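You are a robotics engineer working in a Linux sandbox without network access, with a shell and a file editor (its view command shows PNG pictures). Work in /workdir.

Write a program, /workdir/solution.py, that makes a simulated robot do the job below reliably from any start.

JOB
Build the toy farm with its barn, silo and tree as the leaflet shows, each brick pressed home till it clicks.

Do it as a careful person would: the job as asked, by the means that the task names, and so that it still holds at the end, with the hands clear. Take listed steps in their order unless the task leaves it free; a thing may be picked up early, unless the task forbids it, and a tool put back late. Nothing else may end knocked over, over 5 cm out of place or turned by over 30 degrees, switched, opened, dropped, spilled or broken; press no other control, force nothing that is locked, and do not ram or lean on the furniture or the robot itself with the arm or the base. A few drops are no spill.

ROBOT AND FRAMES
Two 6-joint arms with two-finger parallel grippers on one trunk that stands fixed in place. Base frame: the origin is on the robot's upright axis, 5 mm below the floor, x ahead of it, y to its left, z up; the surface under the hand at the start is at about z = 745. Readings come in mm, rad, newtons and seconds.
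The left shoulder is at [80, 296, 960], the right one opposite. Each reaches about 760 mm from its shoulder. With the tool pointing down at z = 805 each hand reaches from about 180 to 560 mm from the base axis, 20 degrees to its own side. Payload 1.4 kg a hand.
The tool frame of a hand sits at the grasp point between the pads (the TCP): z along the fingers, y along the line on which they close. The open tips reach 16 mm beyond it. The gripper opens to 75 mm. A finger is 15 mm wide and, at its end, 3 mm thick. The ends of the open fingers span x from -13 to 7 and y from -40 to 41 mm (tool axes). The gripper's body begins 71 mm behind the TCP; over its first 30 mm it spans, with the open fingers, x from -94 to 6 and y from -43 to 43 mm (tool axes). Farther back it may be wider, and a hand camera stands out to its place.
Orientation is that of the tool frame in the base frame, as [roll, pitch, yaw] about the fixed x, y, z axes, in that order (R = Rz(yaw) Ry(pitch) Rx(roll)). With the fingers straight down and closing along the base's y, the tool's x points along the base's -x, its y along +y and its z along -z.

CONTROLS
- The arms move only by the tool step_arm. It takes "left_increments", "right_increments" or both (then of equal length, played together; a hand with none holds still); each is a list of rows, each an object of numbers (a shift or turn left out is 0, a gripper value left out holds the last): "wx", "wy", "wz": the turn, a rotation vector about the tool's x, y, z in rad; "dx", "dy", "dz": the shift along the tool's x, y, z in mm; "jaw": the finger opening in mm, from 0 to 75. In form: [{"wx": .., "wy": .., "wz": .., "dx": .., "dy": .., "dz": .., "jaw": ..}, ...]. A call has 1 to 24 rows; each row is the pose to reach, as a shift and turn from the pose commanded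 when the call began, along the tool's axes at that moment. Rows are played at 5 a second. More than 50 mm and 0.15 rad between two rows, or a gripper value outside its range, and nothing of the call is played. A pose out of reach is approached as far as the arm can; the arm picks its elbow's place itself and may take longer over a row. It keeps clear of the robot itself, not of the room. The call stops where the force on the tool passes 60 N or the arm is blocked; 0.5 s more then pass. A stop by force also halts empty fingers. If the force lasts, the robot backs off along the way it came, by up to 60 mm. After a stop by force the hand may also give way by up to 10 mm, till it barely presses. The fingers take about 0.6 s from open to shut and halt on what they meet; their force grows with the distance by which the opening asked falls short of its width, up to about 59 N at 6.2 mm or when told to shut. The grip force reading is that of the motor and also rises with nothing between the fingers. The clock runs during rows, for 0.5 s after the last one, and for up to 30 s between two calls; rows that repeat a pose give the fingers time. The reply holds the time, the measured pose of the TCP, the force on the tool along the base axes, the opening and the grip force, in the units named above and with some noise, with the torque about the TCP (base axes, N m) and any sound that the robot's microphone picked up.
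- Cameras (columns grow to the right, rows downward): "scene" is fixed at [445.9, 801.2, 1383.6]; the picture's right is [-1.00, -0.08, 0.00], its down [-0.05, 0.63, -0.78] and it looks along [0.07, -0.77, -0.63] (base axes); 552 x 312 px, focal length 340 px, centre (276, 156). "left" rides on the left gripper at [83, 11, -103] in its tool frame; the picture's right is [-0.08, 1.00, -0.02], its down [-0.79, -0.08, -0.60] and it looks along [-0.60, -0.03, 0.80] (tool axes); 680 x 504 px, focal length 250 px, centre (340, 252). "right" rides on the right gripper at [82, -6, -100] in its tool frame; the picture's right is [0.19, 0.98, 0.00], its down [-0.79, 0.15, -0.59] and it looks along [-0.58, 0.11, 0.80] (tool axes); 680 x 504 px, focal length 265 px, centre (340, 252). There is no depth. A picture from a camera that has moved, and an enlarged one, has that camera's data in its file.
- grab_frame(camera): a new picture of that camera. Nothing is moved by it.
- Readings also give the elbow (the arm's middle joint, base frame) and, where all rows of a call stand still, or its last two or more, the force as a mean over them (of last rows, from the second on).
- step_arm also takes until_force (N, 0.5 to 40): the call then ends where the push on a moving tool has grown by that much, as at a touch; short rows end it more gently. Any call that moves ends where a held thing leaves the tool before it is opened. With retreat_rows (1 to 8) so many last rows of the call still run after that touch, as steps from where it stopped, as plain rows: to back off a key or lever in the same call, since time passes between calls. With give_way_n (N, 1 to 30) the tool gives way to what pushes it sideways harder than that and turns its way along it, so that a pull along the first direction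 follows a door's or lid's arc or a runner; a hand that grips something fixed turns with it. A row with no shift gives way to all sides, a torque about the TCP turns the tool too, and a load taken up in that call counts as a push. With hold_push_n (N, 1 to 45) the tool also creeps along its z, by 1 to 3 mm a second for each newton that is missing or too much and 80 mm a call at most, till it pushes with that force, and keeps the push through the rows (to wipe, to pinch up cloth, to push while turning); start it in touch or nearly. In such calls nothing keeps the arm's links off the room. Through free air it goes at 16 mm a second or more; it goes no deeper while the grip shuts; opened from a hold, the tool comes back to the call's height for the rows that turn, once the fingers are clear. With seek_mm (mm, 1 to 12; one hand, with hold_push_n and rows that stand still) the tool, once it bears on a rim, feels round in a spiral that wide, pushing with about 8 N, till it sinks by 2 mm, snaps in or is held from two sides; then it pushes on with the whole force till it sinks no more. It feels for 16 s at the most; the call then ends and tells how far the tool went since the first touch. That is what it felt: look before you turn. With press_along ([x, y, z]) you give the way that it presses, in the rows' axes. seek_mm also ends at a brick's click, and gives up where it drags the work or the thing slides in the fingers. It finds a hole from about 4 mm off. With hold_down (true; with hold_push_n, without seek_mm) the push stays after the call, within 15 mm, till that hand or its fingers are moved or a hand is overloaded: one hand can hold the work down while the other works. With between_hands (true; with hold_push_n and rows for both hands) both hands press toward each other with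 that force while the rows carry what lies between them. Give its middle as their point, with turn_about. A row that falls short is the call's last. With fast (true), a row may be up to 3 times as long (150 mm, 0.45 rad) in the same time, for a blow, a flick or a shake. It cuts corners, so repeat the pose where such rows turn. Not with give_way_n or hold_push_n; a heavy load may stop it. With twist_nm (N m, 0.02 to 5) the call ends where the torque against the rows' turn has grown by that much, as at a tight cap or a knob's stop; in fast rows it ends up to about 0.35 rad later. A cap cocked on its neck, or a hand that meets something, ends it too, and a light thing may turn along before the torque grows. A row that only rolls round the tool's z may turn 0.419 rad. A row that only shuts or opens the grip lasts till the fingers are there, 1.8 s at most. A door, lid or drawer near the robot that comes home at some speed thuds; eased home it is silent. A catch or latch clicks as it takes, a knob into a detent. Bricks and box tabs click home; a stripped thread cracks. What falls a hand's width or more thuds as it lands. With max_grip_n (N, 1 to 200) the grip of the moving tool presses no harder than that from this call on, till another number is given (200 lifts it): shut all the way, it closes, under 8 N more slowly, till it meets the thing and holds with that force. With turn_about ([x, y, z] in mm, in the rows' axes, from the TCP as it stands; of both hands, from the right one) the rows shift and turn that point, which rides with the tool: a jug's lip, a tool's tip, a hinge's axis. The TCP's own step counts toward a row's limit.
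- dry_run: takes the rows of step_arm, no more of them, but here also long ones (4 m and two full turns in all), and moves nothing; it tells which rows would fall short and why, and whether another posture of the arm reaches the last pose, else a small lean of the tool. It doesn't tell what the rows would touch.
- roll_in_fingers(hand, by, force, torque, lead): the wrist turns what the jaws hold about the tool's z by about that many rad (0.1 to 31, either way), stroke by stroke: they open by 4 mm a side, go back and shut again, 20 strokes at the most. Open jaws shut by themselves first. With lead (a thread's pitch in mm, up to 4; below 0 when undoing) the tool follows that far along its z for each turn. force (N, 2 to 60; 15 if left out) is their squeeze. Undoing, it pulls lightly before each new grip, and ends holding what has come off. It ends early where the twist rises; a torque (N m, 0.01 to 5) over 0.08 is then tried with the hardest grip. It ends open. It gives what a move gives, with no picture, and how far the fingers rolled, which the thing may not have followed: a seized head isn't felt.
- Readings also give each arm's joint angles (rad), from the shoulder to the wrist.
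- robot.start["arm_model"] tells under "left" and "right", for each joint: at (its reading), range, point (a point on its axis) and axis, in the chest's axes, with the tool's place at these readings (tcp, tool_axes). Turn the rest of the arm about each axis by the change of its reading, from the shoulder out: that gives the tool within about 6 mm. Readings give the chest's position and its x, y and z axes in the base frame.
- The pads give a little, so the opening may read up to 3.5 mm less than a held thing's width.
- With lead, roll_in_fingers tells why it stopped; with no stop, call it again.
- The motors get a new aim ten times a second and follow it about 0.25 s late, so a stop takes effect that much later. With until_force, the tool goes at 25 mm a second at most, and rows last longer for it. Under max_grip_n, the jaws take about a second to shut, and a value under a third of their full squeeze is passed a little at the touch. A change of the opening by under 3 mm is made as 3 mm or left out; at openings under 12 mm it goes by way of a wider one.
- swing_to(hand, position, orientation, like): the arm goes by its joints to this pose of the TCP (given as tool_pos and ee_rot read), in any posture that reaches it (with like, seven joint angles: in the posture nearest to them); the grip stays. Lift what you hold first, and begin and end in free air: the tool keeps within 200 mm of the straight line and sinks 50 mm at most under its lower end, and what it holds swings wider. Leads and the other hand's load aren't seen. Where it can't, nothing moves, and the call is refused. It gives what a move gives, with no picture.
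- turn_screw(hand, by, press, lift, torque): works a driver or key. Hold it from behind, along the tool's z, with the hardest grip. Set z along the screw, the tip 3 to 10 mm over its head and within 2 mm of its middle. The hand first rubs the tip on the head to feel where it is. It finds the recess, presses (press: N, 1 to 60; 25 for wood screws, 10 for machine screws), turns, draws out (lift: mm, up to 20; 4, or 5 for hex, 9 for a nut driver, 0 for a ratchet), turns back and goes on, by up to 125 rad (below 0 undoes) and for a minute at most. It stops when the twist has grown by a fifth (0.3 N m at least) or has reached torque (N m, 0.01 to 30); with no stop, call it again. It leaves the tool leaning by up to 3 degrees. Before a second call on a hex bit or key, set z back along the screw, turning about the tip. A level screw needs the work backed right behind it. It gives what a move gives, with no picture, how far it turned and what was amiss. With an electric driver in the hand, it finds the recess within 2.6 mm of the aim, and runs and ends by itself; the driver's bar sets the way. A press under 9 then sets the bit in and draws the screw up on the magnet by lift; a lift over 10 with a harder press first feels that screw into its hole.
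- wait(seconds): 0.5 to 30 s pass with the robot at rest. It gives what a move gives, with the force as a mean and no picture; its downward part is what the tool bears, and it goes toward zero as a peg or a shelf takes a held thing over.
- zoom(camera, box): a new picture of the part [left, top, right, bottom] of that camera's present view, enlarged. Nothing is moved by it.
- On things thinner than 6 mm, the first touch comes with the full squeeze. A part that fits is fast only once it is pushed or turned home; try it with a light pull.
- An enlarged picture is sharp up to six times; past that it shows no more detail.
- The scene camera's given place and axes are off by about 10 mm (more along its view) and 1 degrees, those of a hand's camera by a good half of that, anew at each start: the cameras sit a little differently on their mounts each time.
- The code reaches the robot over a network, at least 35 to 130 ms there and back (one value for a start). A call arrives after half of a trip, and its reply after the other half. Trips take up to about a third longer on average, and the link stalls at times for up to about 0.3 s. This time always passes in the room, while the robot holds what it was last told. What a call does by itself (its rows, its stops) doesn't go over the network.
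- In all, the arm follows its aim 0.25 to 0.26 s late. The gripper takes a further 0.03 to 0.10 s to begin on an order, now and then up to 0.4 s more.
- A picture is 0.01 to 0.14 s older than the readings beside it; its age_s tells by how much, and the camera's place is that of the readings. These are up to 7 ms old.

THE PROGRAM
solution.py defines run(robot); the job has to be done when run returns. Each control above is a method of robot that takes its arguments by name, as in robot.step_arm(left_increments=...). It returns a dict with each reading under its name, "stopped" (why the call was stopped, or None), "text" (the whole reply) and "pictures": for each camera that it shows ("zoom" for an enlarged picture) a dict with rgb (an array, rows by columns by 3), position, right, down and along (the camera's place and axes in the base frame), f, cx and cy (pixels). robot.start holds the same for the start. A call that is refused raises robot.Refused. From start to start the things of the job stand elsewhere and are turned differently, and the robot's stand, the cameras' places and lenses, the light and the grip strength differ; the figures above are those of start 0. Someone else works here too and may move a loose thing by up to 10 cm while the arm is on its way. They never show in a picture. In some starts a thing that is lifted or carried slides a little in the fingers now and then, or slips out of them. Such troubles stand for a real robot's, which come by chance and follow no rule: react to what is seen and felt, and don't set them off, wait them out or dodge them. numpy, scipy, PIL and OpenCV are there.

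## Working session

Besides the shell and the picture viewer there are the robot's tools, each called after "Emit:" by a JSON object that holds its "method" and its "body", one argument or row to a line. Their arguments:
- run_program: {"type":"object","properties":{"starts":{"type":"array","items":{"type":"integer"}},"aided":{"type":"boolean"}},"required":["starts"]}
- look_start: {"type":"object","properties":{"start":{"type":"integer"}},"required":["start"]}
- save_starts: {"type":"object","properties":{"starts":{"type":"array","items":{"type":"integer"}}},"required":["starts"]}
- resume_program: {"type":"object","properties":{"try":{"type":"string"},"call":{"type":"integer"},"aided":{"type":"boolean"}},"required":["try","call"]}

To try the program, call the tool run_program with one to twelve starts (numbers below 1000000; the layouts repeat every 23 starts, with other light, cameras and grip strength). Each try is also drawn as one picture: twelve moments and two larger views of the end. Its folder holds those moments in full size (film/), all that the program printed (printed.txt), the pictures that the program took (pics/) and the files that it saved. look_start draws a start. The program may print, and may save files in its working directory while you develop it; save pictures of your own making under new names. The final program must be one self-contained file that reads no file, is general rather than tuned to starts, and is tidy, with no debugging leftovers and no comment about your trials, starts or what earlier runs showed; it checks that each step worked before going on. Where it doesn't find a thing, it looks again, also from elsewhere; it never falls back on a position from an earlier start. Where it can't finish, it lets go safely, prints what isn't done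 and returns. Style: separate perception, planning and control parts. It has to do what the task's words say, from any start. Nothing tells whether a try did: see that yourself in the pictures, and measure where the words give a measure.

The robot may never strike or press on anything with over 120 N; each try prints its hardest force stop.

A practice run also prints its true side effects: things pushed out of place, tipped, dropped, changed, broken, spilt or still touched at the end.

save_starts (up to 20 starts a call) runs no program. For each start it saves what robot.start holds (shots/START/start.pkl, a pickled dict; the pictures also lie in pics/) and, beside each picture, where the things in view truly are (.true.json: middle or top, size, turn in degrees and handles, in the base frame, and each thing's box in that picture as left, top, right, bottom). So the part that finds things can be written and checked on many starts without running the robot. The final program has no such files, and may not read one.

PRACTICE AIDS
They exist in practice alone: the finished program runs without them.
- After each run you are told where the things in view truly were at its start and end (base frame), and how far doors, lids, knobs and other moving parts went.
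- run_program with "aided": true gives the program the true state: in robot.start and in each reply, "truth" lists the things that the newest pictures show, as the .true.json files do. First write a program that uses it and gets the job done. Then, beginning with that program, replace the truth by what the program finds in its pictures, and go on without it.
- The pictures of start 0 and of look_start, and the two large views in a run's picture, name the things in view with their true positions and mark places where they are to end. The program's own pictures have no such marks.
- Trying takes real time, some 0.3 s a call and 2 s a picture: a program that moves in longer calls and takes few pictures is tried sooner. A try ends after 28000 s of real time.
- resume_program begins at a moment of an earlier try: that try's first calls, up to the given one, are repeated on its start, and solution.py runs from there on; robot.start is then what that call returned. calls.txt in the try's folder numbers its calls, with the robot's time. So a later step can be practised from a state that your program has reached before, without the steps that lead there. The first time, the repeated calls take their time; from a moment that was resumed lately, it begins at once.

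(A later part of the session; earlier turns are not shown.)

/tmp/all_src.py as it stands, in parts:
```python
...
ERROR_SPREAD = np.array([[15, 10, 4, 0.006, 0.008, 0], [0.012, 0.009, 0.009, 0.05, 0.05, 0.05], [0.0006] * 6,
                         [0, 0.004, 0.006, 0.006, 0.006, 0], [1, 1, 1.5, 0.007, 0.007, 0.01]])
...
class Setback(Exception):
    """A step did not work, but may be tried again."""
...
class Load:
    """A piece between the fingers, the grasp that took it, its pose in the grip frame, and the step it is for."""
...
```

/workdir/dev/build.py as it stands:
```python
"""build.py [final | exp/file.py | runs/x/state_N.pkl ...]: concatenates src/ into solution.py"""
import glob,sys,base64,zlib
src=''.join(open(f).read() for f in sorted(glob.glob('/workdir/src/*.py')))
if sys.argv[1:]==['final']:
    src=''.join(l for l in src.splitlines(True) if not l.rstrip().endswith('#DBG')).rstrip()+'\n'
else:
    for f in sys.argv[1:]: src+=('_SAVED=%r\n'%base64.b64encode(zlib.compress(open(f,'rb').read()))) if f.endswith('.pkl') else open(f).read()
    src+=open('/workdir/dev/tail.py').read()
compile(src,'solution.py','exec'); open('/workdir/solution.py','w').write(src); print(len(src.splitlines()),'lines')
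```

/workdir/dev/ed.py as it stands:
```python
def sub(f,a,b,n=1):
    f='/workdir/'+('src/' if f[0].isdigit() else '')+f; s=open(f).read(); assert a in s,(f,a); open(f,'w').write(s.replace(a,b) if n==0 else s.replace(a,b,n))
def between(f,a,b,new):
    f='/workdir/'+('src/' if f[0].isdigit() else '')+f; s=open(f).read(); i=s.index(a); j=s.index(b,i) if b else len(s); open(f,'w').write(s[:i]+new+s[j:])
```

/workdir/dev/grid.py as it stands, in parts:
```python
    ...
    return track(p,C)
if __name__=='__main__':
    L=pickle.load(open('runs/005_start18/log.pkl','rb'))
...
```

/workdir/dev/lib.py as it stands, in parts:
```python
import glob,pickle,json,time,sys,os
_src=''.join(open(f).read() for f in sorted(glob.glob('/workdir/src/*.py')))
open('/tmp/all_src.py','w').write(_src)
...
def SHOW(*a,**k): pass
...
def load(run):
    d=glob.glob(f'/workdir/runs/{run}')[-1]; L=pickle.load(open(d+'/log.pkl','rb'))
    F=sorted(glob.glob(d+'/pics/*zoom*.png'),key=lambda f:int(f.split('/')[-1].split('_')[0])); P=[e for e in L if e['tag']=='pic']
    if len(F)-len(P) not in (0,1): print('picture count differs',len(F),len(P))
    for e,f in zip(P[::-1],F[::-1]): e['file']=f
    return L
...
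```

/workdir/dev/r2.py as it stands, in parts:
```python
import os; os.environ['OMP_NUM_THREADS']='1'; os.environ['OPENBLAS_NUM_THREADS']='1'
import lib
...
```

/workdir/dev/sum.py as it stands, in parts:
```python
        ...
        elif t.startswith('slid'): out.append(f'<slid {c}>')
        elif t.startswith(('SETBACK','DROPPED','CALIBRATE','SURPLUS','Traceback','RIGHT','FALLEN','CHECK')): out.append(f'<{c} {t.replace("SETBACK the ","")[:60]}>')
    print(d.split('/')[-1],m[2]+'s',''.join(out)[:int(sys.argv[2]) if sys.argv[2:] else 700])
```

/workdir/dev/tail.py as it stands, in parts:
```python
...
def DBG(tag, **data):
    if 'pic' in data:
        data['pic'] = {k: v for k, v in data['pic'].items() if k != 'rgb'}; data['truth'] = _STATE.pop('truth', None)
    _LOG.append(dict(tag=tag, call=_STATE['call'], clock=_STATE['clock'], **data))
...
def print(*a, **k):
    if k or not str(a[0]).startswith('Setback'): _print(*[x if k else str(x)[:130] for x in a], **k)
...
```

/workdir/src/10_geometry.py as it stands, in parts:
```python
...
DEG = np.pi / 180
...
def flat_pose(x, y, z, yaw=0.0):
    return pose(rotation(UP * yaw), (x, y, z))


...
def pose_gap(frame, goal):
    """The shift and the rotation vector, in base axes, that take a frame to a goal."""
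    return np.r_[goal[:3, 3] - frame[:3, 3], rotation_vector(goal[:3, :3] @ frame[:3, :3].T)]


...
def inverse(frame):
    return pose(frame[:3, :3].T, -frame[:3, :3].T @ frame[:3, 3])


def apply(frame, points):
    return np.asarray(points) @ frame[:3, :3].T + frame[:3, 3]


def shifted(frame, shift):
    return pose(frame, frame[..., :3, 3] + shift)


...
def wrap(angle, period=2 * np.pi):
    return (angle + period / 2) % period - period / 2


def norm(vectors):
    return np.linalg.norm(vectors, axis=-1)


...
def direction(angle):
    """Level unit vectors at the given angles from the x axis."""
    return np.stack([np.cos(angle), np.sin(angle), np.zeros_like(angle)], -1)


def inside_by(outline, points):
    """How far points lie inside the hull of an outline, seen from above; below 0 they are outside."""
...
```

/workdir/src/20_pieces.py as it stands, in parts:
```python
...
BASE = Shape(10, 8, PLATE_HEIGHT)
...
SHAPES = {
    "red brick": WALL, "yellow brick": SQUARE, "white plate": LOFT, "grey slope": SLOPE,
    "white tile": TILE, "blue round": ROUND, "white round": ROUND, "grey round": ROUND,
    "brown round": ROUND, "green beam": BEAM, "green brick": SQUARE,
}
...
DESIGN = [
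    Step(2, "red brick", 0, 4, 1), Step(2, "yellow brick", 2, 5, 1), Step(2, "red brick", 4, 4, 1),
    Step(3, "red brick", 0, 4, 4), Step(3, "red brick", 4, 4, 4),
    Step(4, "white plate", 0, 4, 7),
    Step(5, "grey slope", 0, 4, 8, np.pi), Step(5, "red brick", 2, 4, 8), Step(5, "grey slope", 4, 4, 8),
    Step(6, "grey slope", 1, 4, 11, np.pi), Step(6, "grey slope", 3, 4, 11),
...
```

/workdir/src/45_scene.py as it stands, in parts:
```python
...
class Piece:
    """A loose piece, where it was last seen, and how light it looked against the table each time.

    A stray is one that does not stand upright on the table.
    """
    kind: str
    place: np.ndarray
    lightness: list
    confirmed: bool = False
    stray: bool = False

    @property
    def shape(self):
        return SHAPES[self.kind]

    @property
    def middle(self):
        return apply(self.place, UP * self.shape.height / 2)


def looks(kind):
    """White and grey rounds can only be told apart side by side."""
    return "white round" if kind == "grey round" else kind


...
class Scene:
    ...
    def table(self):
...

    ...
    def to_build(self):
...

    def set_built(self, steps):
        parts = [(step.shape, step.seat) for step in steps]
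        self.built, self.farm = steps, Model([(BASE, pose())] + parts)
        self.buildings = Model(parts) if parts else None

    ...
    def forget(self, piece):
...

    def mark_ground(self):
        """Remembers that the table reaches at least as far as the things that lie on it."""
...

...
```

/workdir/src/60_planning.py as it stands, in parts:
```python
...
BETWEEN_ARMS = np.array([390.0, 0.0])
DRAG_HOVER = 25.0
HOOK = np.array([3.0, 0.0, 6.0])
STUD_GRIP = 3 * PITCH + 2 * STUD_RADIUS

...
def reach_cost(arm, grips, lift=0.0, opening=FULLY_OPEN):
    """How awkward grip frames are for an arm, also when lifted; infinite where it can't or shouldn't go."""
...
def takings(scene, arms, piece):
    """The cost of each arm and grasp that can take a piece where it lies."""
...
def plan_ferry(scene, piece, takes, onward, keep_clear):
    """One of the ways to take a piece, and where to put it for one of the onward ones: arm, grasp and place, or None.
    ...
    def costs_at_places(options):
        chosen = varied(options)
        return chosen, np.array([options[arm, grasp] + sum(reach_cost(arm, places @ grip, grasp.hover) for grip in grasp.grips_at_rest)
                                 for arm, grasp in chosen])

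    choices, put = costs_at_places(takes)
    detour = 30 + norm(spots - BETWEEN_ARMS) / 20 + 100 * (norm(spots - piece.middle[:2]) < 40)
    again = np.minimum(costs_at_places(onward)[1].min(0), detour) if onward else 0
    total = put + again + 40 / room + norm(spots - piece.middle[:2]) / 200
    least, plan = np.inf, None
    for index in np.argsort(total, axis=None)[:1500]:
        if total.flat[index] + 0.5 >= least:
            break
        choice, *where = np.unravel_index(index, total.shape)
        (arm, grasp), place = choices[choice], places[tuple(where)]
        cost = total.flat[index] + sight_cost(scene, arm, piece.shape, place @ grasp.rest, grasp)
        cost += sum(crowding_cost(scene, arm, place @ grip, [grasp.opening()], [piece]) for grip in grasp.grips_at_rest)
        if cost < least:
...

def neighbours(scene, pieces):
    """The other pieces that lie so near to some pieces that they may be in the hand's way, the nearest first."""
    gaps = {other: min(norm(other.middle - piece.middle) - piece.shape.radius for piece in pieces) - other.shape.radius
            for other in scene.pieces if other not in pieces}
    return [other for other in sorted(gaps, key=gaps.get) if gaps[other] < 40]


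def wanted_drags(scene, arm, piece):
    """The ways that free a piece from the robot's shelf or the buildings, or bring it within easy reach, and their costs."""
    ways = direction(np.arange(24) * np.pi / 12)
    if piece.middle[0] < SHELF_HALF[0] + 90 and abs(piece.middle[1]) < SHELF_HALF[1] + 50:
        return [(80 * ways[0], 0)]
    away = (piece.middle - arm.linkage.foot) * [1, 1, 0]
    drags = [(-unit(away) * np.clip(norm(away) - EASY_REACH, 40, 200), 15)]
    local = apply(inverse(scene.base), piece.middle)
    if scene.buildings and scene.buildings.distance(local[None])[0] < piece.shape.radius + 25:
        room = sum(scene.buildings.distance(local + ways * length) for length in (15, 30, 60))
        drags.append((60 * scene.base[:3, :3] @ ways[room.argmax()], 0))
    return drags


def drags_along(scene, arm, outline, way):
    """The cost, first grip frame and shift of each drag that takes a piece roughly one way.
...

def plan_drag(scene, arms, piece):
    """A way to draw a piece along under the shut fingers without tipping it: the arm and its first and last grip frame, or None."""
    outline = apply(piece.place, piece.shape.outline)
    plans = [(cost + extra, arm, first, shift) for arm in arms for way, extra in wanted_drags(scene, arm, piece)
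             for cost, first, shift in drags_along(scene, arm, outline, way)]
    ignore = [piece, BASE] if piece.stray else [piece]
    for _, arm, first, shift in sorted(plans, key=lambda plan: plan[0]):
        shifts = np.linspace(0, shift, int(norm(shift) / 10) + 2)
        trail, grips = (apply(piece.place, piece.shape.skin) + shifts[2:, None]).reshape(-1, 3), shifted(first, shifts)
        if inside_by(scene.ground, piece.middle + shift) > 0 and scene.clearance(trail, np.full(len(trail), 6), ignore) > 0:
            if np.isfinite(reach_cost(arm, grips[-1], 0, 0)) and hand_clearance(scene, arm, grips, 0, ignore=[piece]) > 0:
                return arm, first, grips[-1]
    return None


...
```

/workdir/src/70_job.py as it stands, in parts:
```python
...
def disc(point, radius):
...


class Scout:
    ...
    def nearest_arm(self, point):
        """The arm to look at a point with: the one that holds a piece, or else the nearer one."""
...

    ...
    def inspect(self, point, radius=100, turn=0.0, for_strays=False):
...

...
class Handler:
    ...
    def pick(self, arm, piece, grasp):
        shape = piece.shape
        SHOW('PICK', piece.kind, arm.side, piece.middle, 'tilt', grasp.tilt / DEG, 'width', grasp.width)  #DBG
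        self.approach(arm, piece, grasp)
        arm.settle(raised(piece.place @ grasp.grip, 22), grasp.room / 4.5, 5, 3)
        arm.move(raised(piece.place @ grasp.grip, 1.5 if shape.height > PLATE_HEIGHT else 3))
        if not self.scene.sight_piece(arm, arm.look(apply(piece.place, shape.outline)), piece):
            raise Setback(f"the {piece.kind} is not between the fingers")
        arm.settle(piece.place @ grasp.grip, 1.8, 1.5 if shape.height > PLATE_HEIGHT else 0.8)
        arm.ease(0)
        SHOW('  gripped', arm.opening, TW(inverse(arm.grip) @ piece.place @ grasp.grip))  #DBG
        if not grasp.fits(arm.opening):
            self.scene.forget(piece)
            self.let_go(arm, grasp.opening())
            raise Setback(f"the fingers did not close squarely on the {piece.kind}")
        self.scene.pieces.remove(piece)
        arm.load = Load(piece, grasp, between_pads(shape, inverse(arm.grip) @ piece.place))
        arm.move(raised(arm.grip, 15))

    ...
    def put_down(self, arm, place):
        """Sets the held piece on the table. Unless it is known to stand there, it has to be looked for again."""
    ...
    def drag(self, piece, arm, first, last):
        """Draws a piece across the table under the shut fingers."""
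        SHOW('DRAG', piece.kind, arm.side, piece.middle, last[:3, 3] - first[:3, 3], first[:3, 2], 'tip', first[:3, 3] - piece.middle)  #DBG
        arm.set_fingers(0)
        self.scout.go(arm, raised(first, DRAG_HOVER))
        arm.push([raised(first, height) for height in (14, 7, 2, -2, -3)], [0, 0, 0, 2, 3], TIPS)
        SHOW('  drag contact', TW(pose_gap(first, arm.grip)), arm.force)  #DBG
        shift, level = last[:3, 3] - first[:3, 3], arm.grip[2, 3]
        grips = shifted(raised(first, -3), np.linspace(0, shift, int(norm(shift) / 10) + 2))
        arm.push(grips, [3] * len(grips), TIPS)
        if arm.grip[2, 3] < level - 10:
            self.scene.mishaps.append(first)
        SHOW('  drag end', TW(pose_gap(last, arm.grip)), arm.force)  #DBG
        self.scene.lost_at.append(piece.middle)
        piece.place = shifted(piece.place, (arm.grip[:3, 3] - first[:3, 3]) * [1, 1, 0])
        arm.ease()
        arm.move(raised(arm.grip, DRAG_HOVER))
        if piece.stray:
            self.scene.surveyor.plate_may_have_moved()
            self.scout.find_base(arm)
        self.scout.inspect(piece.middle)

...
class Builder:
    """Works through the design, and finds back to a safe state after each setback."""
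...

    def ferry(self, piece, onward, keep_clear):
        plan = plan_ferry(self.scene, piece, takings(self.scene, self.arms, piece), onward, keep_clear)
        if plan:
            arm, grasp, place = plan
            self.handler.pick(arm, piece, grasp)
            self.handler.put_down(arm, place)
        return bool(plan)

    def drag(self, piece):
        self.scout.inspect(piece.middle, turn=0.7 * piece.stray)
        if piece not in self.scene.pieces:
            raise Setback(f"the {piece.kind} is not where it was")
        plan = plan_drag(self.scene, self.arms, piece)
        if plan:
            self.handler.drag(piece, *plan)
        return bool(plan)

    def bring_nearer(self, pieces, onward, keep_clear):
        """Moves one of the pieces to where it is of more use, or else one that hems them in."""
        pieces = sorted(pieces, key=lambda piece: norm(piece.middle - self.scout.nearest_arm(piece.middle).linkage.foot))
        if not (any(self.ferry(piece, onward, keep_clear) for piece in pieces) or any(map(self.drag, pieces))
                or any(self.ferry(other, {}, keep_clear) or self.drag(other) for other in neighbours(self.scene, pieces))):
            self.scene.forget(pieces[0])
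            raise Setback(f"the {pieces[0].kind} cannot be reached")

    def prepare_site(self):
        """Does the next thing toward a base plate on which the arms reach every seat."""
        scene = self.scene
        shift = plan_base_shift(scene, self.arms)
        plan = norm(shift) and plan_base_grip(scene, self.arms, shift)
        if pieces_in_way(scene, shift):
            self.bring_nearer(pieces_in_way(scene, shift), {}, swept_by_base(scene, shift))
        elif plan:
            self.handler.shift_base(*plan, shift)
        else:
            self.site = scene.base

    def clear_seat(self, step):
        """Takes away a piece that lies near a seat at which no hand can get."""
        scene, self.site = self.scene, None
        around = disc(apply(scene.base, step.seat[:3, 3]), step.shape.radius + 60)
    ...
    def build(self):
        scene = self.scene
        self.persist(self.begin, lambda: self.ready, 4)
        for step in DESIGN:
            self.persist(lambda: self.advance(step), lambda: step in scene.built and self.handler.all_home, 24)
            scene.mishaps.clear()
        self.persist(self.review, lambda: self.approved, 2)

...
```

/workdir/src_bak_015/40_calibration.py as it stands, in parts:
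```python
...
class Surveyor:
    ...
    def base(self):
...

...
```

```bash
cd /workdir && for s in 239 238; do echo == $s; grep -E "GLIMPSE|SETBACK|SEARCH|SURPLUS|lead|STRAY|stray|gone|DRAG|DROPPED|thud|CRASH|Traceback" runs/050_start$s/trace.txt | cut -c1-170 | head -40; done
```

```text
== 239
[109 142s] GLIMPSE [277.6 577.2 745.6] ['white plate']
[140 196s]   gone red brick [445.1 270.7 753.1] 0.06 0.13
[140 196s] SETBACK the red brick is not where it was
[142 198s] SEARCH ['red brick'] [445.1 270.7 753.1]
[144 202s]   lead red brick [382.3 314.6 744.3]
[145 202s] SEARCH ['red brick'] [445.1 270.7 753.1]
[556 652s] DRAG grey slope right [552.  -38.7 754.4] [-59.2 -31.4   0. ] [ 0.3  0.2 -0.9] tip [ 0.6  9.3 15.8]
[613 726s] DRAG grey slope left [630.7 141.4 753.5] [-61.7  36.4   0. ] [ 0.3 -0.1 -0.9] tip [-2.2 -6.3 15.8]
[623 745s] DRAG grey slope left [576.7 169.9 754.3] [-15.    8.4   0. ] [ 0.3 -0.1 -0.9] tip [-2.2 -6.1 15.8]
[633 761s] DRAG grey slope left [569.4 175.5 754. ] [ -3.8 -15.5   0. ] [ 0.3 -0.1 -1. ] tip [-2.2 -6.1 15.8]
[643 779s] DRAG grey slope left [566.9 161.9 754. ] [ 4.4 23.6  0. ] [-0.1 -0.  -1. ] tip [-9.9 -6.5 15.8]
[653 798s] DRAG grey slope left [575.  187.9 754.3] [-13.5  -8.6   0. ] [ 0.3 -0.1 -0.9] tip [-2.1 -6.1 15.8]
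[663 815s] DRAG grey slope left [568.6 180.7 754.5] [ -3.7 -15.6   0. ] [ 0.3 -0.1 -0.9] tip [-2.1 -6.2 15.8]
[673 834s] DRAG grey slope left [565.3 167.1 754.5] [ 4.1 15.5  0. ] [ 0.3 -0.1 -0.9] tip [-2.1 -6.3 15.8]
[683 854s] DRAG grey slope left [572.3 180.1 754.2] [ -7.6 -14.1   0. ] [ 0.3 -0.1 -0.9] tip [-2.1 -6.2 15.8]
[693 872s] DRAG grey slope left [570.2 169.6 754.4] [-0.2 16.   0. ] [ 0.3 -0.1 -0.9] tip [-2.1 -6.4 15.8]
[703 890s] DRAG grey slope left [573.6 179.  754.6] [ -7.6 -14.1   0. ] [ 0.3 -0.1 -0.9] tip [-2.1 -6.3 15.8]
[713 909s] DRAG grey slope left [572.7 169.9 754.1] [-4.3 15.4  0. ] [ 0.3 -0.1 -0.9] tip [-2.  -6.4 15.8]
[723 926s] DRAG grey slope left [574.4 177.  754.2] [ -7.6 -14.1   0. ] [ 0.3 -0.1 -0.9] tip [-2.  -6.4 15.8]
[733 944s] DRAG grey slope left [574.6 167.3 754.9] [-11.8  11.6   0. ] [ 0.3 -0.1 -0.9] tip [-1.9 -6.5 15.8]
[743 960s] DRAG grey slope left [567.1 172.1 754.3] [ 3.9 15.5  0. ] [ 0.3 -0.1 -0.9] tip [-1.9 -6.5 15.8]
[753 979s] DRAG grey slope left [574.1 182.  753.9] [-10.9 -11.7   0. ] [ 0.3 -0.1 -0.9] tip [-1.9 -6.4 15.8]
[763 997s] DRAG grey slope left [572.7 174.  754.3] [ 3.8 15.5  0. ] [ 0.3 -0.1 -0.9] tip [-1.9 -6.5 15.8]
[773 1016s] DRAG grey slope left [577.9 182.7 754.4] [-15.7  -4.9   0. ] [ 0.3 -0.1 -0.9] tip [-1.9 -6.4 15.8]
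[783 1033s] DRAG grey slope left [568.6 179.5 754. ] [ -3.7 -15.6   0. ] [ 0.3 -0.1 -0.9] tip [-1.9 -6.4 15.8]
[793 1052s] DRAG grey slope left [568.1 169.  754.2] [ 4.  15.5  0. ] [ 0.3 -0.1 -0.9] tip [-1.8 -6.6 15.8]
[803 1071s] DRAG grey slope left [573.5 178.8 753.8] [ -7.6 -14.1   0. ] [ 0.3 -0.1 -0.9] tip [-1.8 -6.5 15.8]
[813 1089s] DRAG grey slope left [574.3 171.5 754.2] [-14.    7.8   0. ] [ 0.3 -0.1 -0.9] tip [-1.8 -6.6 15.8]
[839 1128s] DRAG grey slope left [562.4 175.2 754.2] [10.4 21.6  0. ] [-0.1 -0.  -1. ] tip [-9.4 -7.  15.8]
[849 1147s] DRAG grey slope left [574.7 192.2 753.8] [-21.9  33.5   0. ] [ 0.3 -0.1 -0.9] tip [-1.8 -6.4 15.8]
== 238
[109 142s] GLIMPSE [260.4 392.4 739.3] ['white plate']
[279 340s] SETBACK the red brick is not where it was
[283 344s]   gone red brick [ 401.8 -379.6  748.3] -0.05 0.22
[283 344s] SETBACK the red brick is not where it was
[285 347s] SEARCH ['red brick'] [ 401.8 -379.6  748.3]
[567 652s] DRAG grey slope left [588.9 108.2 748. ] [-68.3  24.8   0. ] [ 0.3 -0.1 -0.9] tip [ 7.9  5.5 15.8]
```

```bash
cd /workdir && ls shots | tr '\n' ' '; ls shots/0 shots/0/pics 2>/dev/null | tr '\n' ' '; ls dev exp | tr '\n' ' '; ls runs/050_start239 | grep state | tr '\n' ' ' | cut -c1-600; python - <<'E'
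from PIL import Image, ImageDraw
import glob,os
d='runs/050_start239'
calls=[int(l.split()[0]) for l in open(d+'/calls.txt') if 'zoom' in l]
fs=sorted(glob.glob(d+'/pics/*_zoom.png'),key=lambda f:int(os.path.basename(f).split('_')[0]))
M=Image.new('RGB',(3*420,311))
for k,c in enumerate((613,703,858)):
    i=max(i for i,x in enumerate(calls) if x<=c); M.paste(Image.open(fs[i]).resize((420,311)),(k*420,0))
M.save('view/a.png')
E
sed -n '/^\[82[0-9]/,/^\[839/p' runs/050_start239/trace.txt | grep -E "PICK|PUT" | cut -c1-150
```

```text
0 1 10 11 12 121 13 14 15 16 17 18 19 2 20 21 211 22 23 24 25 26 27 28 29 3 30 31 32 33 34 35 36 37 38 39 4 5 6 7 8 9 shots/0: pics start.pkl  shots/0/pics: 000_left.json 000_left.png 000_left.true.json 000_right.json 000_right.png 000_right.true.json 000_scene.json 000_scene.png 000_scene.true.json dev: a1.py a2.py a3.py a4.py a5.py a6.py a7.py b1.py b2.py b3.py b4.py b5.py b6.py b7.py b8.py b9.py body.py body10.py body11.py body12.py body13.py body2.py body3.py body4.py body5.py body6.py body7.py body8.py body9.py build.py c1.py d2.py d3.py dims.py dlib.py ed.py fl.py g1.py g2.py grid.py h1.py h2.py h3.py h4.py h5.py k1.py k2.py k3.py k4.py k5.py k6.py k7.py k8.py k9.py lay.py lib.py m.py m1.py m2.py m3.py m9.py mos.py o1.py r1.py r2.py r3.py r4.py r5.py r6.py r7.py r8.py r9.py s1.py s2.py s3.py sheet.py sl.py st.sh sum.py t1.py t2.py t3.py t4.py t5.py t6.py t7.py t8.py t9.py tail.py touch.py tr.sh v1.py v2.py  exp: base.py body.py body2.py drags.py drop.py e1.py e2.py e3.py e4.py e5.py e6.py inc.py kin.py n.py peck.py resume.py shift.py slip.py tips.py state_0.pkl state_126.pkl state_138.pkl state_140.pkl state_211.pkl state_241.pkl state_251.pkl state_288.pkl state_34.pkl state_341.pkl state_375.pkl state_407.pkl state_422.pkl state_457.pkl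 state_509.pkl state_527.pkl state_553.pkl state_564.pkl state_578.pkl state_611.pkl state_621.pkl state_631.pkl state_641.pkl state_651.pkl state_661.pkl state_671.pkl state_681.pkl state_691.pkl state_701.pkl state_711.pkl state_721.pkl state_731.pkl state_741.pkl state_751.pkl state_761.pkl state_771.pkl state_781.pkl state_791.pkl state_801.pkl state_811.pkl state_821.pkl state_837.pkl state_847.pkl s
[823 1105s] PICK blue round left [547.2 231.2 754.2] tilt 16.0 width 31.26
[831 1119s] PUT blue round [584.1 268.  744.5] lean 0.0
```

View /workdir/view/a.png

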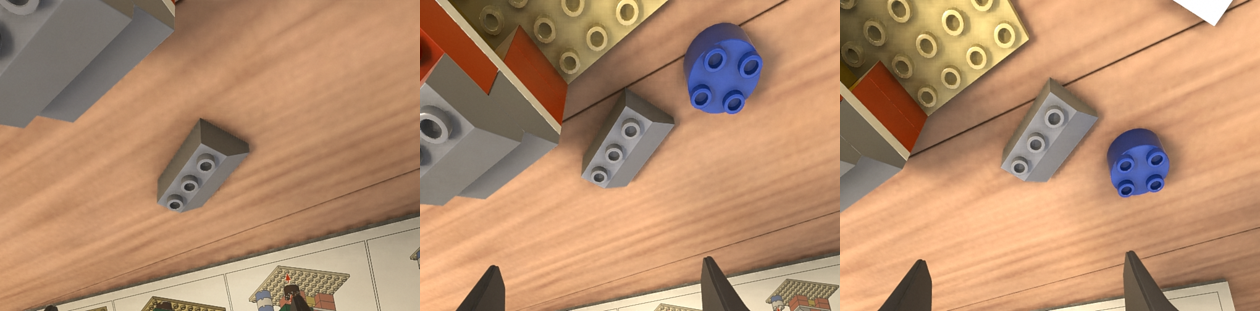

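```bash
cd /workdir && python - <<'E'
import json,glob,numpy as np
j=json.load(open('shots/0/pics/000_scene.true.json')); print(type(j), str(j)[:500])
for s in range(23):
    th=[]
    for f in glob.glob(f'shots/{s}/pics/*.true.json')+glob.glob(f'shots/{s+23}/pics/*.true.json')*0:
        j=json.load(open(f)); j=j if isinstance(j,list) else j.get('things',j)
        for t in j:
            if not any(t['name']==o['name'] and t.get('middle')==o.get('middle') for o in th): th.append(t)
    print(s,len(th),end='; ')
print([ (t['name'],t.get('middle') or t.get('top'),t.get('size')) for t in th if 'brick' not in t['name']])
E
cat dev/lay.py | head -20
```

```text
<class 'dict'> {'time_s': 0.0, 'things': [{'name': 'beige base plate', 'centre': [435.0, -43.0, 750.0], 'size': [160.0, 128.0, 11.0], 'yaw': -92.0, 'tilt': 0, 'foot_top_z': [745.0, 755.0], 'box': [281, 133, 326, 170]}, {'name': 'red two-by-three brick', 'centre': [489.0, -287.0, 757.0], 'size': [48.0, 32.0, 23.0], 'yaw': -50.0, 'tilt': 0, 'foot_top_z': [745.0, 768.0], 'box': [285, 102, 299, 114]}, {'name': 'red two-by-three brick', 'centre': [353.0, -398.0, 757.0], 'size': [48.0, 32.0, 23.0], 'yaw': -148.0, 't
0 8; 1 8; 2 8; 3 8; 4 8; 5 8; 6 8; 7 8; 8 8; 9 8; 10 8; 11 8; 12 8; 13 8; 14 8; 15 8; 16 8; 17 8; 18 8; 19 8; 20 8; 21 8; 22 8; [('beige base plate', None, [160.0, 128.0, 11.0]), ('white three-by-six building plate', None, [96.0, 48.0, 11.0]), ('white two-by-three building tile', None, [48.0, 32.0, 6.0])]
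import json,pickle,numpy as np,cv2
tiles=[]
for s in range(23):
    d=pickle.load(open(f'/workdir/shots/{s}/start.pkl','rb'))
    th={}
    for c in ('scene','left','right'):
        for t in json.load(open(f'/workdir/shots/{s}/pics/000_{c}.true.json'))['things']:
            th[(t['name'],tuple(t['centre']))]=t
    z=list(th.values())[0]['foot_top_z'][0]
    sc=0.27
    W,H=int(1400*sc),int(900*sc)
    u,v=np.meshgrid(np.arange(W),np.arange(H))
    P=np.stack([1000-v/sc,700-u/sc,np.full(u.shape,z)],-1)
    best=None
    for ss in (s,s+23):
        if ss>=40: continue
        p=pickle.load(open(f'/workdir/shots/{ss}/start.pkl','rb'))['pictures']['scene']
        if best is None or p['position'][0]>best['position'][0]: best=p
    p=best
    Q=(P-p['position'])@np.stack([p['right'],p['down'],p['along']],1)
```

```bash
cd /workdir && cat > dev/sim.py <<'E'
"""sim.py FIRST COUNT [v]: the planner alone, with ideal hands, on the layouts (seed<1000: as they are; else shuffled)"""
import sys,glob,json,pickle,time,os
os.environ['OMP_NUM_THREADS']=os.environ['OPENBLAS_NUM_THREADS']='1'
src=''.join(open(f).read() for f in sorted(glob.glob(os.environ.get('SRC','/workdir/src')+'/*.py')))
exec(''.join(l for l in src.splitlines(True) if not l.rstrip().endswith('#DBG')))
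cv2.setNumThreads(1)
def kind_of(n):
    c=n.split()[0]
    return c+' '+('slope' if 'sloped' in n else 'round' if 'round' in n else 'tile' if 'tile' in n else 'plate' if 'plate' in n else 'beam' if 'four' in n else 'brick')
def layout(s):
    th={}
    for c in ('scene','left','right'):
        for t in json.load(open(f'/workdir/shots/{s}/pics/000_{c}.true.json'))['things']: th[(t['name'],tuple(t['centre']))]=t
    return list(th.values())
class R: pass
def free(scene,piece,place,gap):
    if inside_by(apply(scene.base,BASE.corners),apply(place,piece.shape.skin)).max()>-gap: return False
    x,y=place[:2,3]
    if not(245<x<760 and -540<y<610) or (x>scene.base[0,3]+170 and abs(y-scene.base[1,3])<190): return False
    return all(norm(place[:2,3]-o.place[:2,3])>piece.shape.radius+o.shape.radius+gap-12 for o in scene.pieces if o is not piece)
def setup(seed):
    rng=np.random.default_rng(seed); s=seed%23
    r=R(); r.start=pickle.load(open(f'/workdir/shots/{s}/start.pkl','rb')); b=Builder(r); scene=b.scene
    for a in b.arms: a.calibration.errors[1]+=ERROR_SPREAD[1]*rng.normal(size=6)*0.6
    th=layout(s); base=next(t for t in th if 'base plate' in t['name']); z=base['foot_top_z'][0]
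    scene.base=scene.surveyor.base=flat_pose(*base['centre'][:2],z,-np.pi/2+wrap((base['yaw']*DEG if seed<1000 else rng.uniform(0,7))+np.pi/2,np.pi))
    th=[t for t in th if kind_of(t['name']) in SHAPES]
    kinds=[st.kind for st in DESIGN]
    for t in th: kinds.remove(kind_of(t['name']))
    kinds=[kind_of(t['name']) for t in th]+kinds
    if seed>=1000: rng.shuffle(kinds)
    for i,k in enumerate(kinds):
        p=Piece(looks(k),None,[0 if k=='grey round' else 1])
        for n in range(5000):
            if i<len(th): pl=flat_pose(*(th[i]['centre'][:2]+rng.normal(size=2)*n),z,th[i]['yaw']*DEG if seed<1000 else rng.uniform(0,7))
            else: pl=flat_pose(rng.uniform(250,750),rng.uniform(-500,580),z,rng.uniform(0,7))
            if (i<len(th) and seed<1000) or free(scene,p,pl,18): break
        p.place=pl; scene.pieces.append(p)
    scene.mark_ground(); log=[]; moved=[rng.integers(0,8)]
    h=b.handler
    def jitter(pl,s=2): return shifted(pl,np.r_[rng.normal(size=2)*s,0])@flat_pose(0,0,0,rng.normal()*s*DEG)
    def pick(arm,piece,grasp):
        moved[0]-=1
        if moved[0]==-1:
            for _ in range(200):
                pl=shifted(piece.place,direction(rng.uniform(0,7))*rng.uniform(40,100))@flat_pose(0,0,0,rng.normal()*0.3)
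                if free(scene,piece,pl,14): piece.place=pl; log.append('m'); raise Setback('moved')
        scene.pieces.remove(piece); arm.load=Load(piece,grasp,inverse(grasp.grip))
    def put(arm,place):
        p=arm.load.piece; p.place=jitter(place); scene.pieces.append(p); arm.load=None; log.append('p')
        if V: _print('  put',p.kind,arm.side,p.middle.round())
    def drag(piece,arm,first,last):
        d=(last-first)[:3,3]
        if V: _print('  drag',piece.kind,arm.side,piece.middle.round(),d.round())
        piece.place=jitter(shifted(piece.place,d*(1-4/norm(d))*0.95)); log.append('d')
    def shift(arm,grip,d): scene.base=scene.surveyor.base=jitter(shifted(scene.base,d),0.5); log.append('S')
    def attach(arm,seat):
        scene.set_built(scene.built+[arm.load.step]); arm.load=None; log.append('|')
    h.pick,h.put_down,h.drag,h.shift_base,h.attach=pick,put,drag,shift,attach
    b.scout.take_stock=lambda k:None; b.scout.inspect=lambda *a,**k:None; scene.forget=lambda p:log.append('F'); b.recover=lambda t:None
    b.ready=b.approved=True
    return b,log
_print=print
def print(*a): pass
V=len(sys.argv)>3
def draw(scene):
    im=np.full((600,1300,3),255,np.uint8); P=lambda p:cv2.convexHull(np.c_[650-p[:,1],800-p[:,0]].round().astype(np.int32))
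    cv2.polylines(im,[P(scene.ground)],True,(200,200,200))
    for sh,seat in scene.farm.parts: cv2.polylines(im,[P(apply(scene.base@seat,sh.corners))],True,(0,0,200))
    for p in scene.pieces:
        cv2.polylines(im,[P(apply(p.place,p.shape.corners))],True,0); cv2.putText(im,p.kind,(int(630-p.middle[1]),int(800-p.middle[0])),0,0.35,(200,0,0))
    cv2.imwrite('/workdir/view/a.png',im)
def one(seed):
    t=time.time(); b,log=setup(seed)
    try: b.build(); r='ok'
    except Defeat as d: r=f'FAIL {b.scene.to_build[0]}: {d}'
    if V: draw(b.scene)
    return f"{seed} {time.time()-t:.0f}s {r} {''.join(log)}"
if __name__=='__main__':
    from multiprocessing import Pool
    seeds=[int(s)+k for s in sys.argv[1].split(',') for k in range(int(sys.argv[2]))]
    for l in map(one,seeds) if V else Pool(2).imap_unordered(one,seeds): _print(l,flush=True)
E
python - <<'E'
import sys; sys.argv=['x']; sys.path.insert(0,'/workdir/dev')
import sim
print([len(sim.layout(s)) for s in range(23)], {t['name'] for s in range(23) for t in sim.layout(s) if sim.kind_of(t['name']) not in sim.SHAPES})
E
rm -rf src_bak_050; cp -r src src_bak_050; timeout 560 python dev/sim.py 0 23
```

```text
[16, 16, 16, 16, 16, 16, 16, 16, 16, 16, 16, 16, 16, 16, 16, 16, 16, 16, 16, 16, 16, 16, 16] {'beige base plate'}
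0 30s ok |||||||mp||||d|||||p||||
1 53s ok S|||m|p|d||d||p|dp|||||p|p|p|p||
2 33s ok m|||||||||p|d|p|||p||||||
4 30s ok m|||p||||p|||||||||d||||
3 49s ok ppS|||||m||||p||||p||p|p|p|d|p|
5 38s ok S|||||d|m|p|p|d|d||||p||||||
6 37s ok |m||p|p|||p||p|p|||||p||d|p||
7 32s ok pS|||m|p|||dp||p|dp||||||dp||||
8 29s ok ||mp||p|||p||p|d|||||d|||||
10 39s ok S||||||m|||p|dp|||||p|p||||
9 48s ok pS||||||mp||p|d|dp|||||p|p||p|p|
11 33s ok |||m|||p|p||p|p||||||||||
12 46s ok |p|m|||||p|||||||||p|d|d||
13 28s ok pS|||||m||||||p||||d|||||
14 41s ok ||||||m||||d|d||||p|p||||
15 39s ok ppSm|||||dd||p|p||p|||||p|d||||
16 52s ok pS|||m|p|dddpdp||p||p|p|p||||p|p||p|d|
17 46s ok Sp||pm|p|p|||dp|p|dp|dp||||p|dp|||d||
19 31s ok |mp||p||||p|||p||||||||||
18 36s ok |||||||m||p|||||d|||p|d||
21 29s ok |m||||||||||||||dp|||||
20 55s ok |p|m|||dp||p|p||p|d||p|p|d||dp|p|dp|
22 38s ok pSm|p|||||p|p||p|dp|||||p|d|d||p|
```

```bash
cd /workdir && SRC=/workdir/src_bak_050 python dev/sim.py 1000 138 > sim_base.txt 2>&1; wc -l sim_base.txt; grep -E "FAIL|[dpF]{4,}[|]|Error" sim_base.txt | cut -c1-150
```

```text
Still running in the background as job /tmp/bash_jobs.1000/f794de33f5bb (pid 4948).
```

```bash
cd /workdir && python - <<'E'
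import sys; sys.path.insert(0,'dev')
from ed import *
sub('45_scene.py','''    stray: bool = False

''','''    stray: bool = False
    dragged_from: tuple = ()

''')
sub('60_planning.py','''             for cost, first, shift in drags_along(scene, arm, outline, way)]
''','''             for cost, first, shift in drags_along(scene, arm, outline, way) if not leads_back(piece, shift)]
''')
sub('60_planning.py','''def plan_drag(scene''','''def leads_back(piece, shift):
    return any(norm(piece.middle + shift - spot) < norm(piece.middle - spot) - 2 for spot in piece.dragged_from)


def plan_drag(scene''')
sub('70_job.py','''        self.scene.lost_at.append(piece.middle)
        piece.place = shifted(''','''        self.scene.lost_at.append(piece.middle)
        piece.dragged_from += (piece.middle,)
        piece.place = shifted(''')
between('70_job.py','    def drag(self, piece):','    def prepare_site','''    def make_room(self, piece, keep_clear):
        """Carries off one of the pieces that hem a piece in."""
        keep_clear = np.vstack([keep_clear, disc(piece.middle, piece.shape.radius + 60)])
        return any(self.ferry(other, {}, keep_clear) for other in neighbours(self.scene, [piece]))

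    def drag(self, piece, keep_clear):
        """Drags a piece, or makes room for that if it would hardly get anywhere."""
        self.scout.inspect(piece.middle, turn=0.7 * piece.stray)
        if piece not in self.scene.pieces:
            raise Setback(f"the {piece.kind} is not where it was")
        plan = plan_drag(self.scene, self.arms, piece)
        if (not plan or norm(pose_gap(*plan[1:])[:2]) < SHORT_DRAG) and self.make_room(piece, keep_clear):
            return True
        if plan:
            self.handler.drag(piece, *plan)
        return bool(plan)

    def bring_nearer(self, pieces, onward, keep_clear):
        """Moves one of the pieces to where it is of more use, or else one that hems them in."""
        pieces = sorted(pieces, key=lambda piece: norm(piece.middle - self.scout.nearest_arm(piece.middle).linkage.foot))
        if not (any(self.ferry(piece, onward, keep_clear) for piece in pieces)
                or any(self.drag(piece, keep_clear) for piece in pieces + neighbours(self.scene, pieces))):
            self.scene.forget(pieces[0])
            raise Setback(f"the {pieces[0].kind} cannot be reached")

''')
sub('60_planning.py','DRAG_HOVER = 25.0\n','DRAG_HOVER = 25.0\nSHORT_DRAG = 25.0\n')
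sub('dev/sim.py',"        d=(last-first)[:3,3]\n","        d=(last-first)[:3,3]; piece.dragged_from=getattr(piece,'dragged_from',())+(piece.middle,)\n")
sub('dev/sim.py',"scene.forget=lambda p:log.append('F')","scene.forget=lambda p:(log.append('F'),setattr(p,'dragged_from',()))")
E
diff -r src src_bak_050 | grep -c DBG; sleep 560; wc -l sim_base.txt
```

```text
0
86 sim_base.txt
```

```bash
sleep 575
```

```text
(no output)
```

```bash
sleep 570; cd /workdir; wc -l sim_base.txt; grep -E "FAIL|[dpF]{4,}[|]|Error" sim_base.txt | cut -c1-150
```

```text
138 sim_base.txt
1007 14s FAIL white plate of step 4: there was no headway |p|m|||dppppppppppppppppppppppp
1013 53s ok Sm||||dp|dpdp||dp||p|d|p|||p||p|p||d|
1042 41s ok pS|||p|mp|dddp|p|p||p|p|||||||p||p|
1074 66s ok pS||p|mp|p|||dp||p|ddddp||p||p|p|dp||||
1101 24s FAIL white plate of step 4: there was no headway ||p|p|dmp|pppppppppppppppppppppppp
```

```bash
cd /workdir && for s in 1007 1101; do python dev/sim.py $s 1 v | awk '{l[NR]=$0} END{for(i=1;i<=NR;i++) if(i<=11||i==NR) print l[i]}' | cut -c1-130; cp view/a.png view/f$s.png; done; python -c "
from PIL import Image
M=Image.new('RGB',(1600,370))
for k,s in enumerate((1007,1101)): M.paste(Image.open(f'/workdir/view/f{s}.png').resize((800,370),Image.LANCZOS),(k*800,0))
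M.save('/workdir/view/a.png')"
```

```text
  put yellow brick right [390. -18. 742.]
  drag white plate right [688. -74. 735.] [-146. -101.    0.]
  put white plate right [ 587. -144.  735.]
  put white plate right [ 553. -181.  735.]
  put white plate right [ 589. -158.  735.]
  put white plate right [ 553. -181.  735.]
  put white plate right [ 589. -164.  735.]
  put white plate right [ 551. -197.  735.]
  put white plate right [ 590. -163.  735.]
  put white plate right [ 551. -175.  735.]
  put white plate right [ 590. -144.  735.]
1007 18s FAIL white plate of step 4: there was no headway |p|m|||dppppppppppppppppppppppp
  put red brick right [409.  11. 754.]
  put red brick right [401.  11. 754.]
  drag red brick right [630. -45. 754.] [-123.  -55.    0.]
  put red brick right [409.  11. 754.]
  put white plate right [ 479. -148.  747.]
  put white plate right [ 515. -168.  747.]
  put white plate right [ 478. -148.  747.]
  put white plate right [ 518. -170.  747.]
  put white plate right [ 481. -153.  747.]
  put white plate right [ 530. -153.  747.]
  put white plate right [ 478. -150.  747.]
1101 27s FAIL white plate of step 4: there was no headway ||p|p|dmp|pppppppppppppppppppppppp
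```

View /workdir/view/a.png

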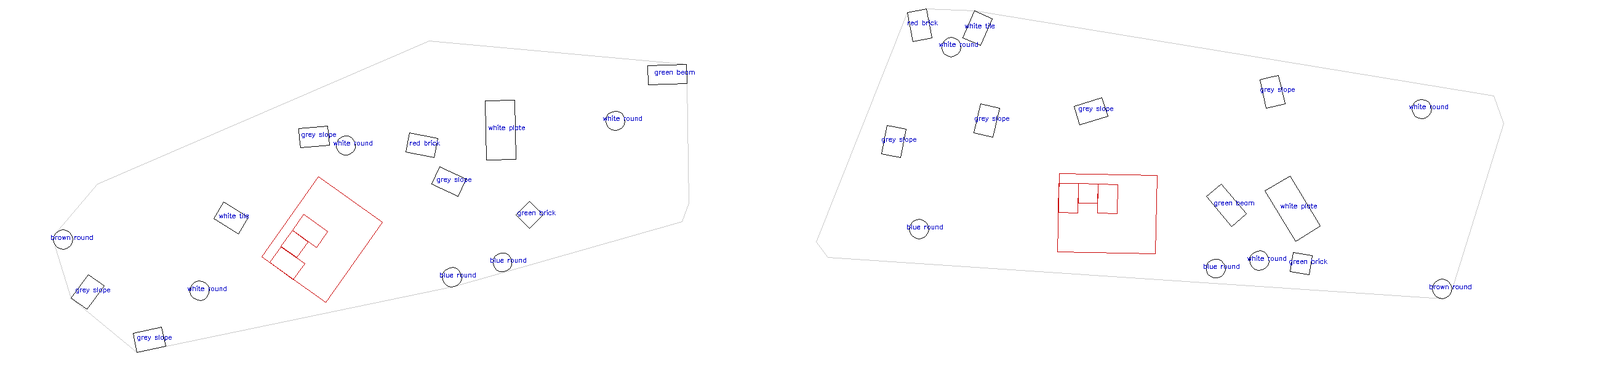

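```bash
cd /workdir && sed -i 's/dragged_from/former_spots/g' src/*.py dev/sim.py && python - <<'E'
import sys; sys.path.insert(0,'dev')
from ed import *
sub('45_scene.py','''    A stray is one that does not stand upright on the table.
''','''    A stray is one that does not stand upright on the table. Former spots are where the hands have moved it from.
''')
sub('45_scene.py','''    def set_built(self, steps):''','''    def cleared(self):
        """The scene as it would be without the loose pieces."""
        scene = copy.copy(self)
        scene.pieces = []
        return scene

    def set_built(self, steps):''')
sub('60_planning.py','''    total = put + again + 40 / room + norm(spots - piece.middle[:2]) / 200
''','''    returns = sum(norm(spots - spot[:2]) < 30 for spot in piece.former_spots)
    total = put + again + 40 / room + norm(spots - piece.middle[:2]) / 200 + 2 * returns ** 2
''')
between('60_planning.py','def neighbours(','def wanted_drags','''def leads_on(plan, onward):
    """Whether a planned ferry ends within reach of one of the onward arms and grasps."""
    return bool(plan) and any(np.isfinite(reach_cost(arm, plan[2] @ grasp.grip, grasp.hover)) for arm, grasp in onward)


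def neighbours(scene, piece, spot):
    """The other pieces that may be in the hand's way while a piece lies at a spot, the nearest first."""
    gaps = {other: norm(other.middle[:2] - spot[:2]) - other.shape.radius for other in scene.pieces if other is not piece}
    return [other for other in sorted(gaps, key=gaps.get) if gaps[other] < piece.shape.radius + 40]


''')
sub('70_job.py','''        self.scene.pieces.remove(piece)
        arm.load = Load(''','''        self.scene.pieces.remove(piece)
        piece.former_spots += (piece.middle,)
        arm.load = Load(''')
between('70_job.py','    def ferry(self','    def prepare_site','''    def ferry(self, piece, onward, keep_clear):
        """Carries a piece to where it can be taken on from, or makes room for that if no such place is free."""
        takes = takings(self.scene, self.arms, piece)
        plan = plan_ferry(self.scene, piece, takes, onward, keep_clear)
        if onward and not leads_on(plan, onward):
            wish = plan_ferry(self.scene.cleared(), piece, takes, onward, keep_clear)
            if leads_on(wish, onward) and self.make_room(piece, wish[2][:3, 3], keep_clear):
                return True
        if plan:
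            arm, grasp, place = plan
            self.handler.pick(arm, piece, grasp)
            self.handler.put_down(arm, place)
        return bool(plan)

    def drag(self, piece, keep_clear):
        """Drags a piece, or makes room for that if it would hardly get anywhere."""
        self.scout.inspect(piece.middle, turn=0.7 * piece.stray)
        if piece not in self.scene.pieces:
            raise Setback(f"the {piece.kind} is not where it was")
        plan = plan_drag(self.scene, self.arms, piece)
        if (not plan or norm(pose_gap(*plan[1:])[:2]) < SHORT_DRAG) and self.make_room(piece, piece.middle, keep_clear):
            return True
        if plan:
            self.handler.drag(piece, *plan)
        return bool(plan)

    def make_room(self, piece, spot, keep_clear):
        """Carries off one of the pieces that would hem a piece in at a spot."""
        keep_clear = np.vstack([keep_clear, disc(spot, piece.shape.radius + 50)])
        SHOW('MAKE ROOM', piece.kind, spot, [other.kind for other in neighbours(self.scene, piece, spot)])  #DBG
        return any(self.ferry(other, {}, keep_clear) for other in neighbours(self.scene, piece, spot))

    def bring_nearer(self, pieces, onward, keep_clear):
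        """Moves one of the pieces to where it is of more use, or else one that hems them in."""
        pieces = sorted(pieces, key=lambda piece: norm(piece.middle - self.scout.nearest_arm(piece.middle).linkage.foot))
        others = [other for piece in pieces for other in neighbours(self.scene, piece, piece.middle) if other not in pieces]
        if not (any(self.ferry(piece, onward, keep_clear) for piece in pieces)
                or any(self.drag(piece, keep_clear) for piece in pieces)
                or any(self.ferry(other, {}, keep_clear) or self.drag(other, keep_clear) for other in others)):
            self.scene.forget(pieces[0])
            raise Setback(f"the {pieces[0].kind} cannot be reached")

''')
sub('70_job.py','self.handler.all_home, 24)','self.handler.all_home, 30)')
sub('dev/sim.py',"        scene.pieces.remove(piece); arm.load","        piece.former_spots=getattr(piece,'former_spots',())+(piece.middle,); scene.pieces.remove(piece); arm.load")
sub('dev/sim.py',"    b.ready=b.approved=True\n","    b.ready=b.approved=True\n    mr=b.make_room\n    b.make_room=lambda *a:(log.append('R'),mr(*a))[1]\n")
sub('dev/sum.py',"'CHECK'))","'CHECK','MAKE ROOM','GLIMPSE'))")
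E
python dev/sim.py 1007,1101,1013,1042,1074,16 1 | cut -c1-130
```

```text
1007 51s ok |p|m|||dRpp||p||p|dp||||p||p||p||
1101 55s ok ||p|p|dmp|RpRpp||dp|d|d|dp|d||||d|p||||
1042 49s ok pS|||p|mp|ddRpdp|p|p||p|p|||||||p||p|
1013 62s ok Sm||||dp|dRpdp||dp||p|d|p|||p||p|p||d|
16 57s ok pS|||m|p|dRpdp||||p|p|p||||p|p||p|d|
1074 79s ok pS||p|mp|p|||dp||p|dddRpp||p||p|p|dp||||
```

```bash
cd /workdir && rm -rf src_bak_051 && cp -r src src_bak_051 && python dev/build.py && (SRC=/workdir/src_bak_051 nohup nice python dev/sim.py 23,2000 200 > sim_b.txt 2>&1 &) ; echo started
```

```text
2895 lines
started
```

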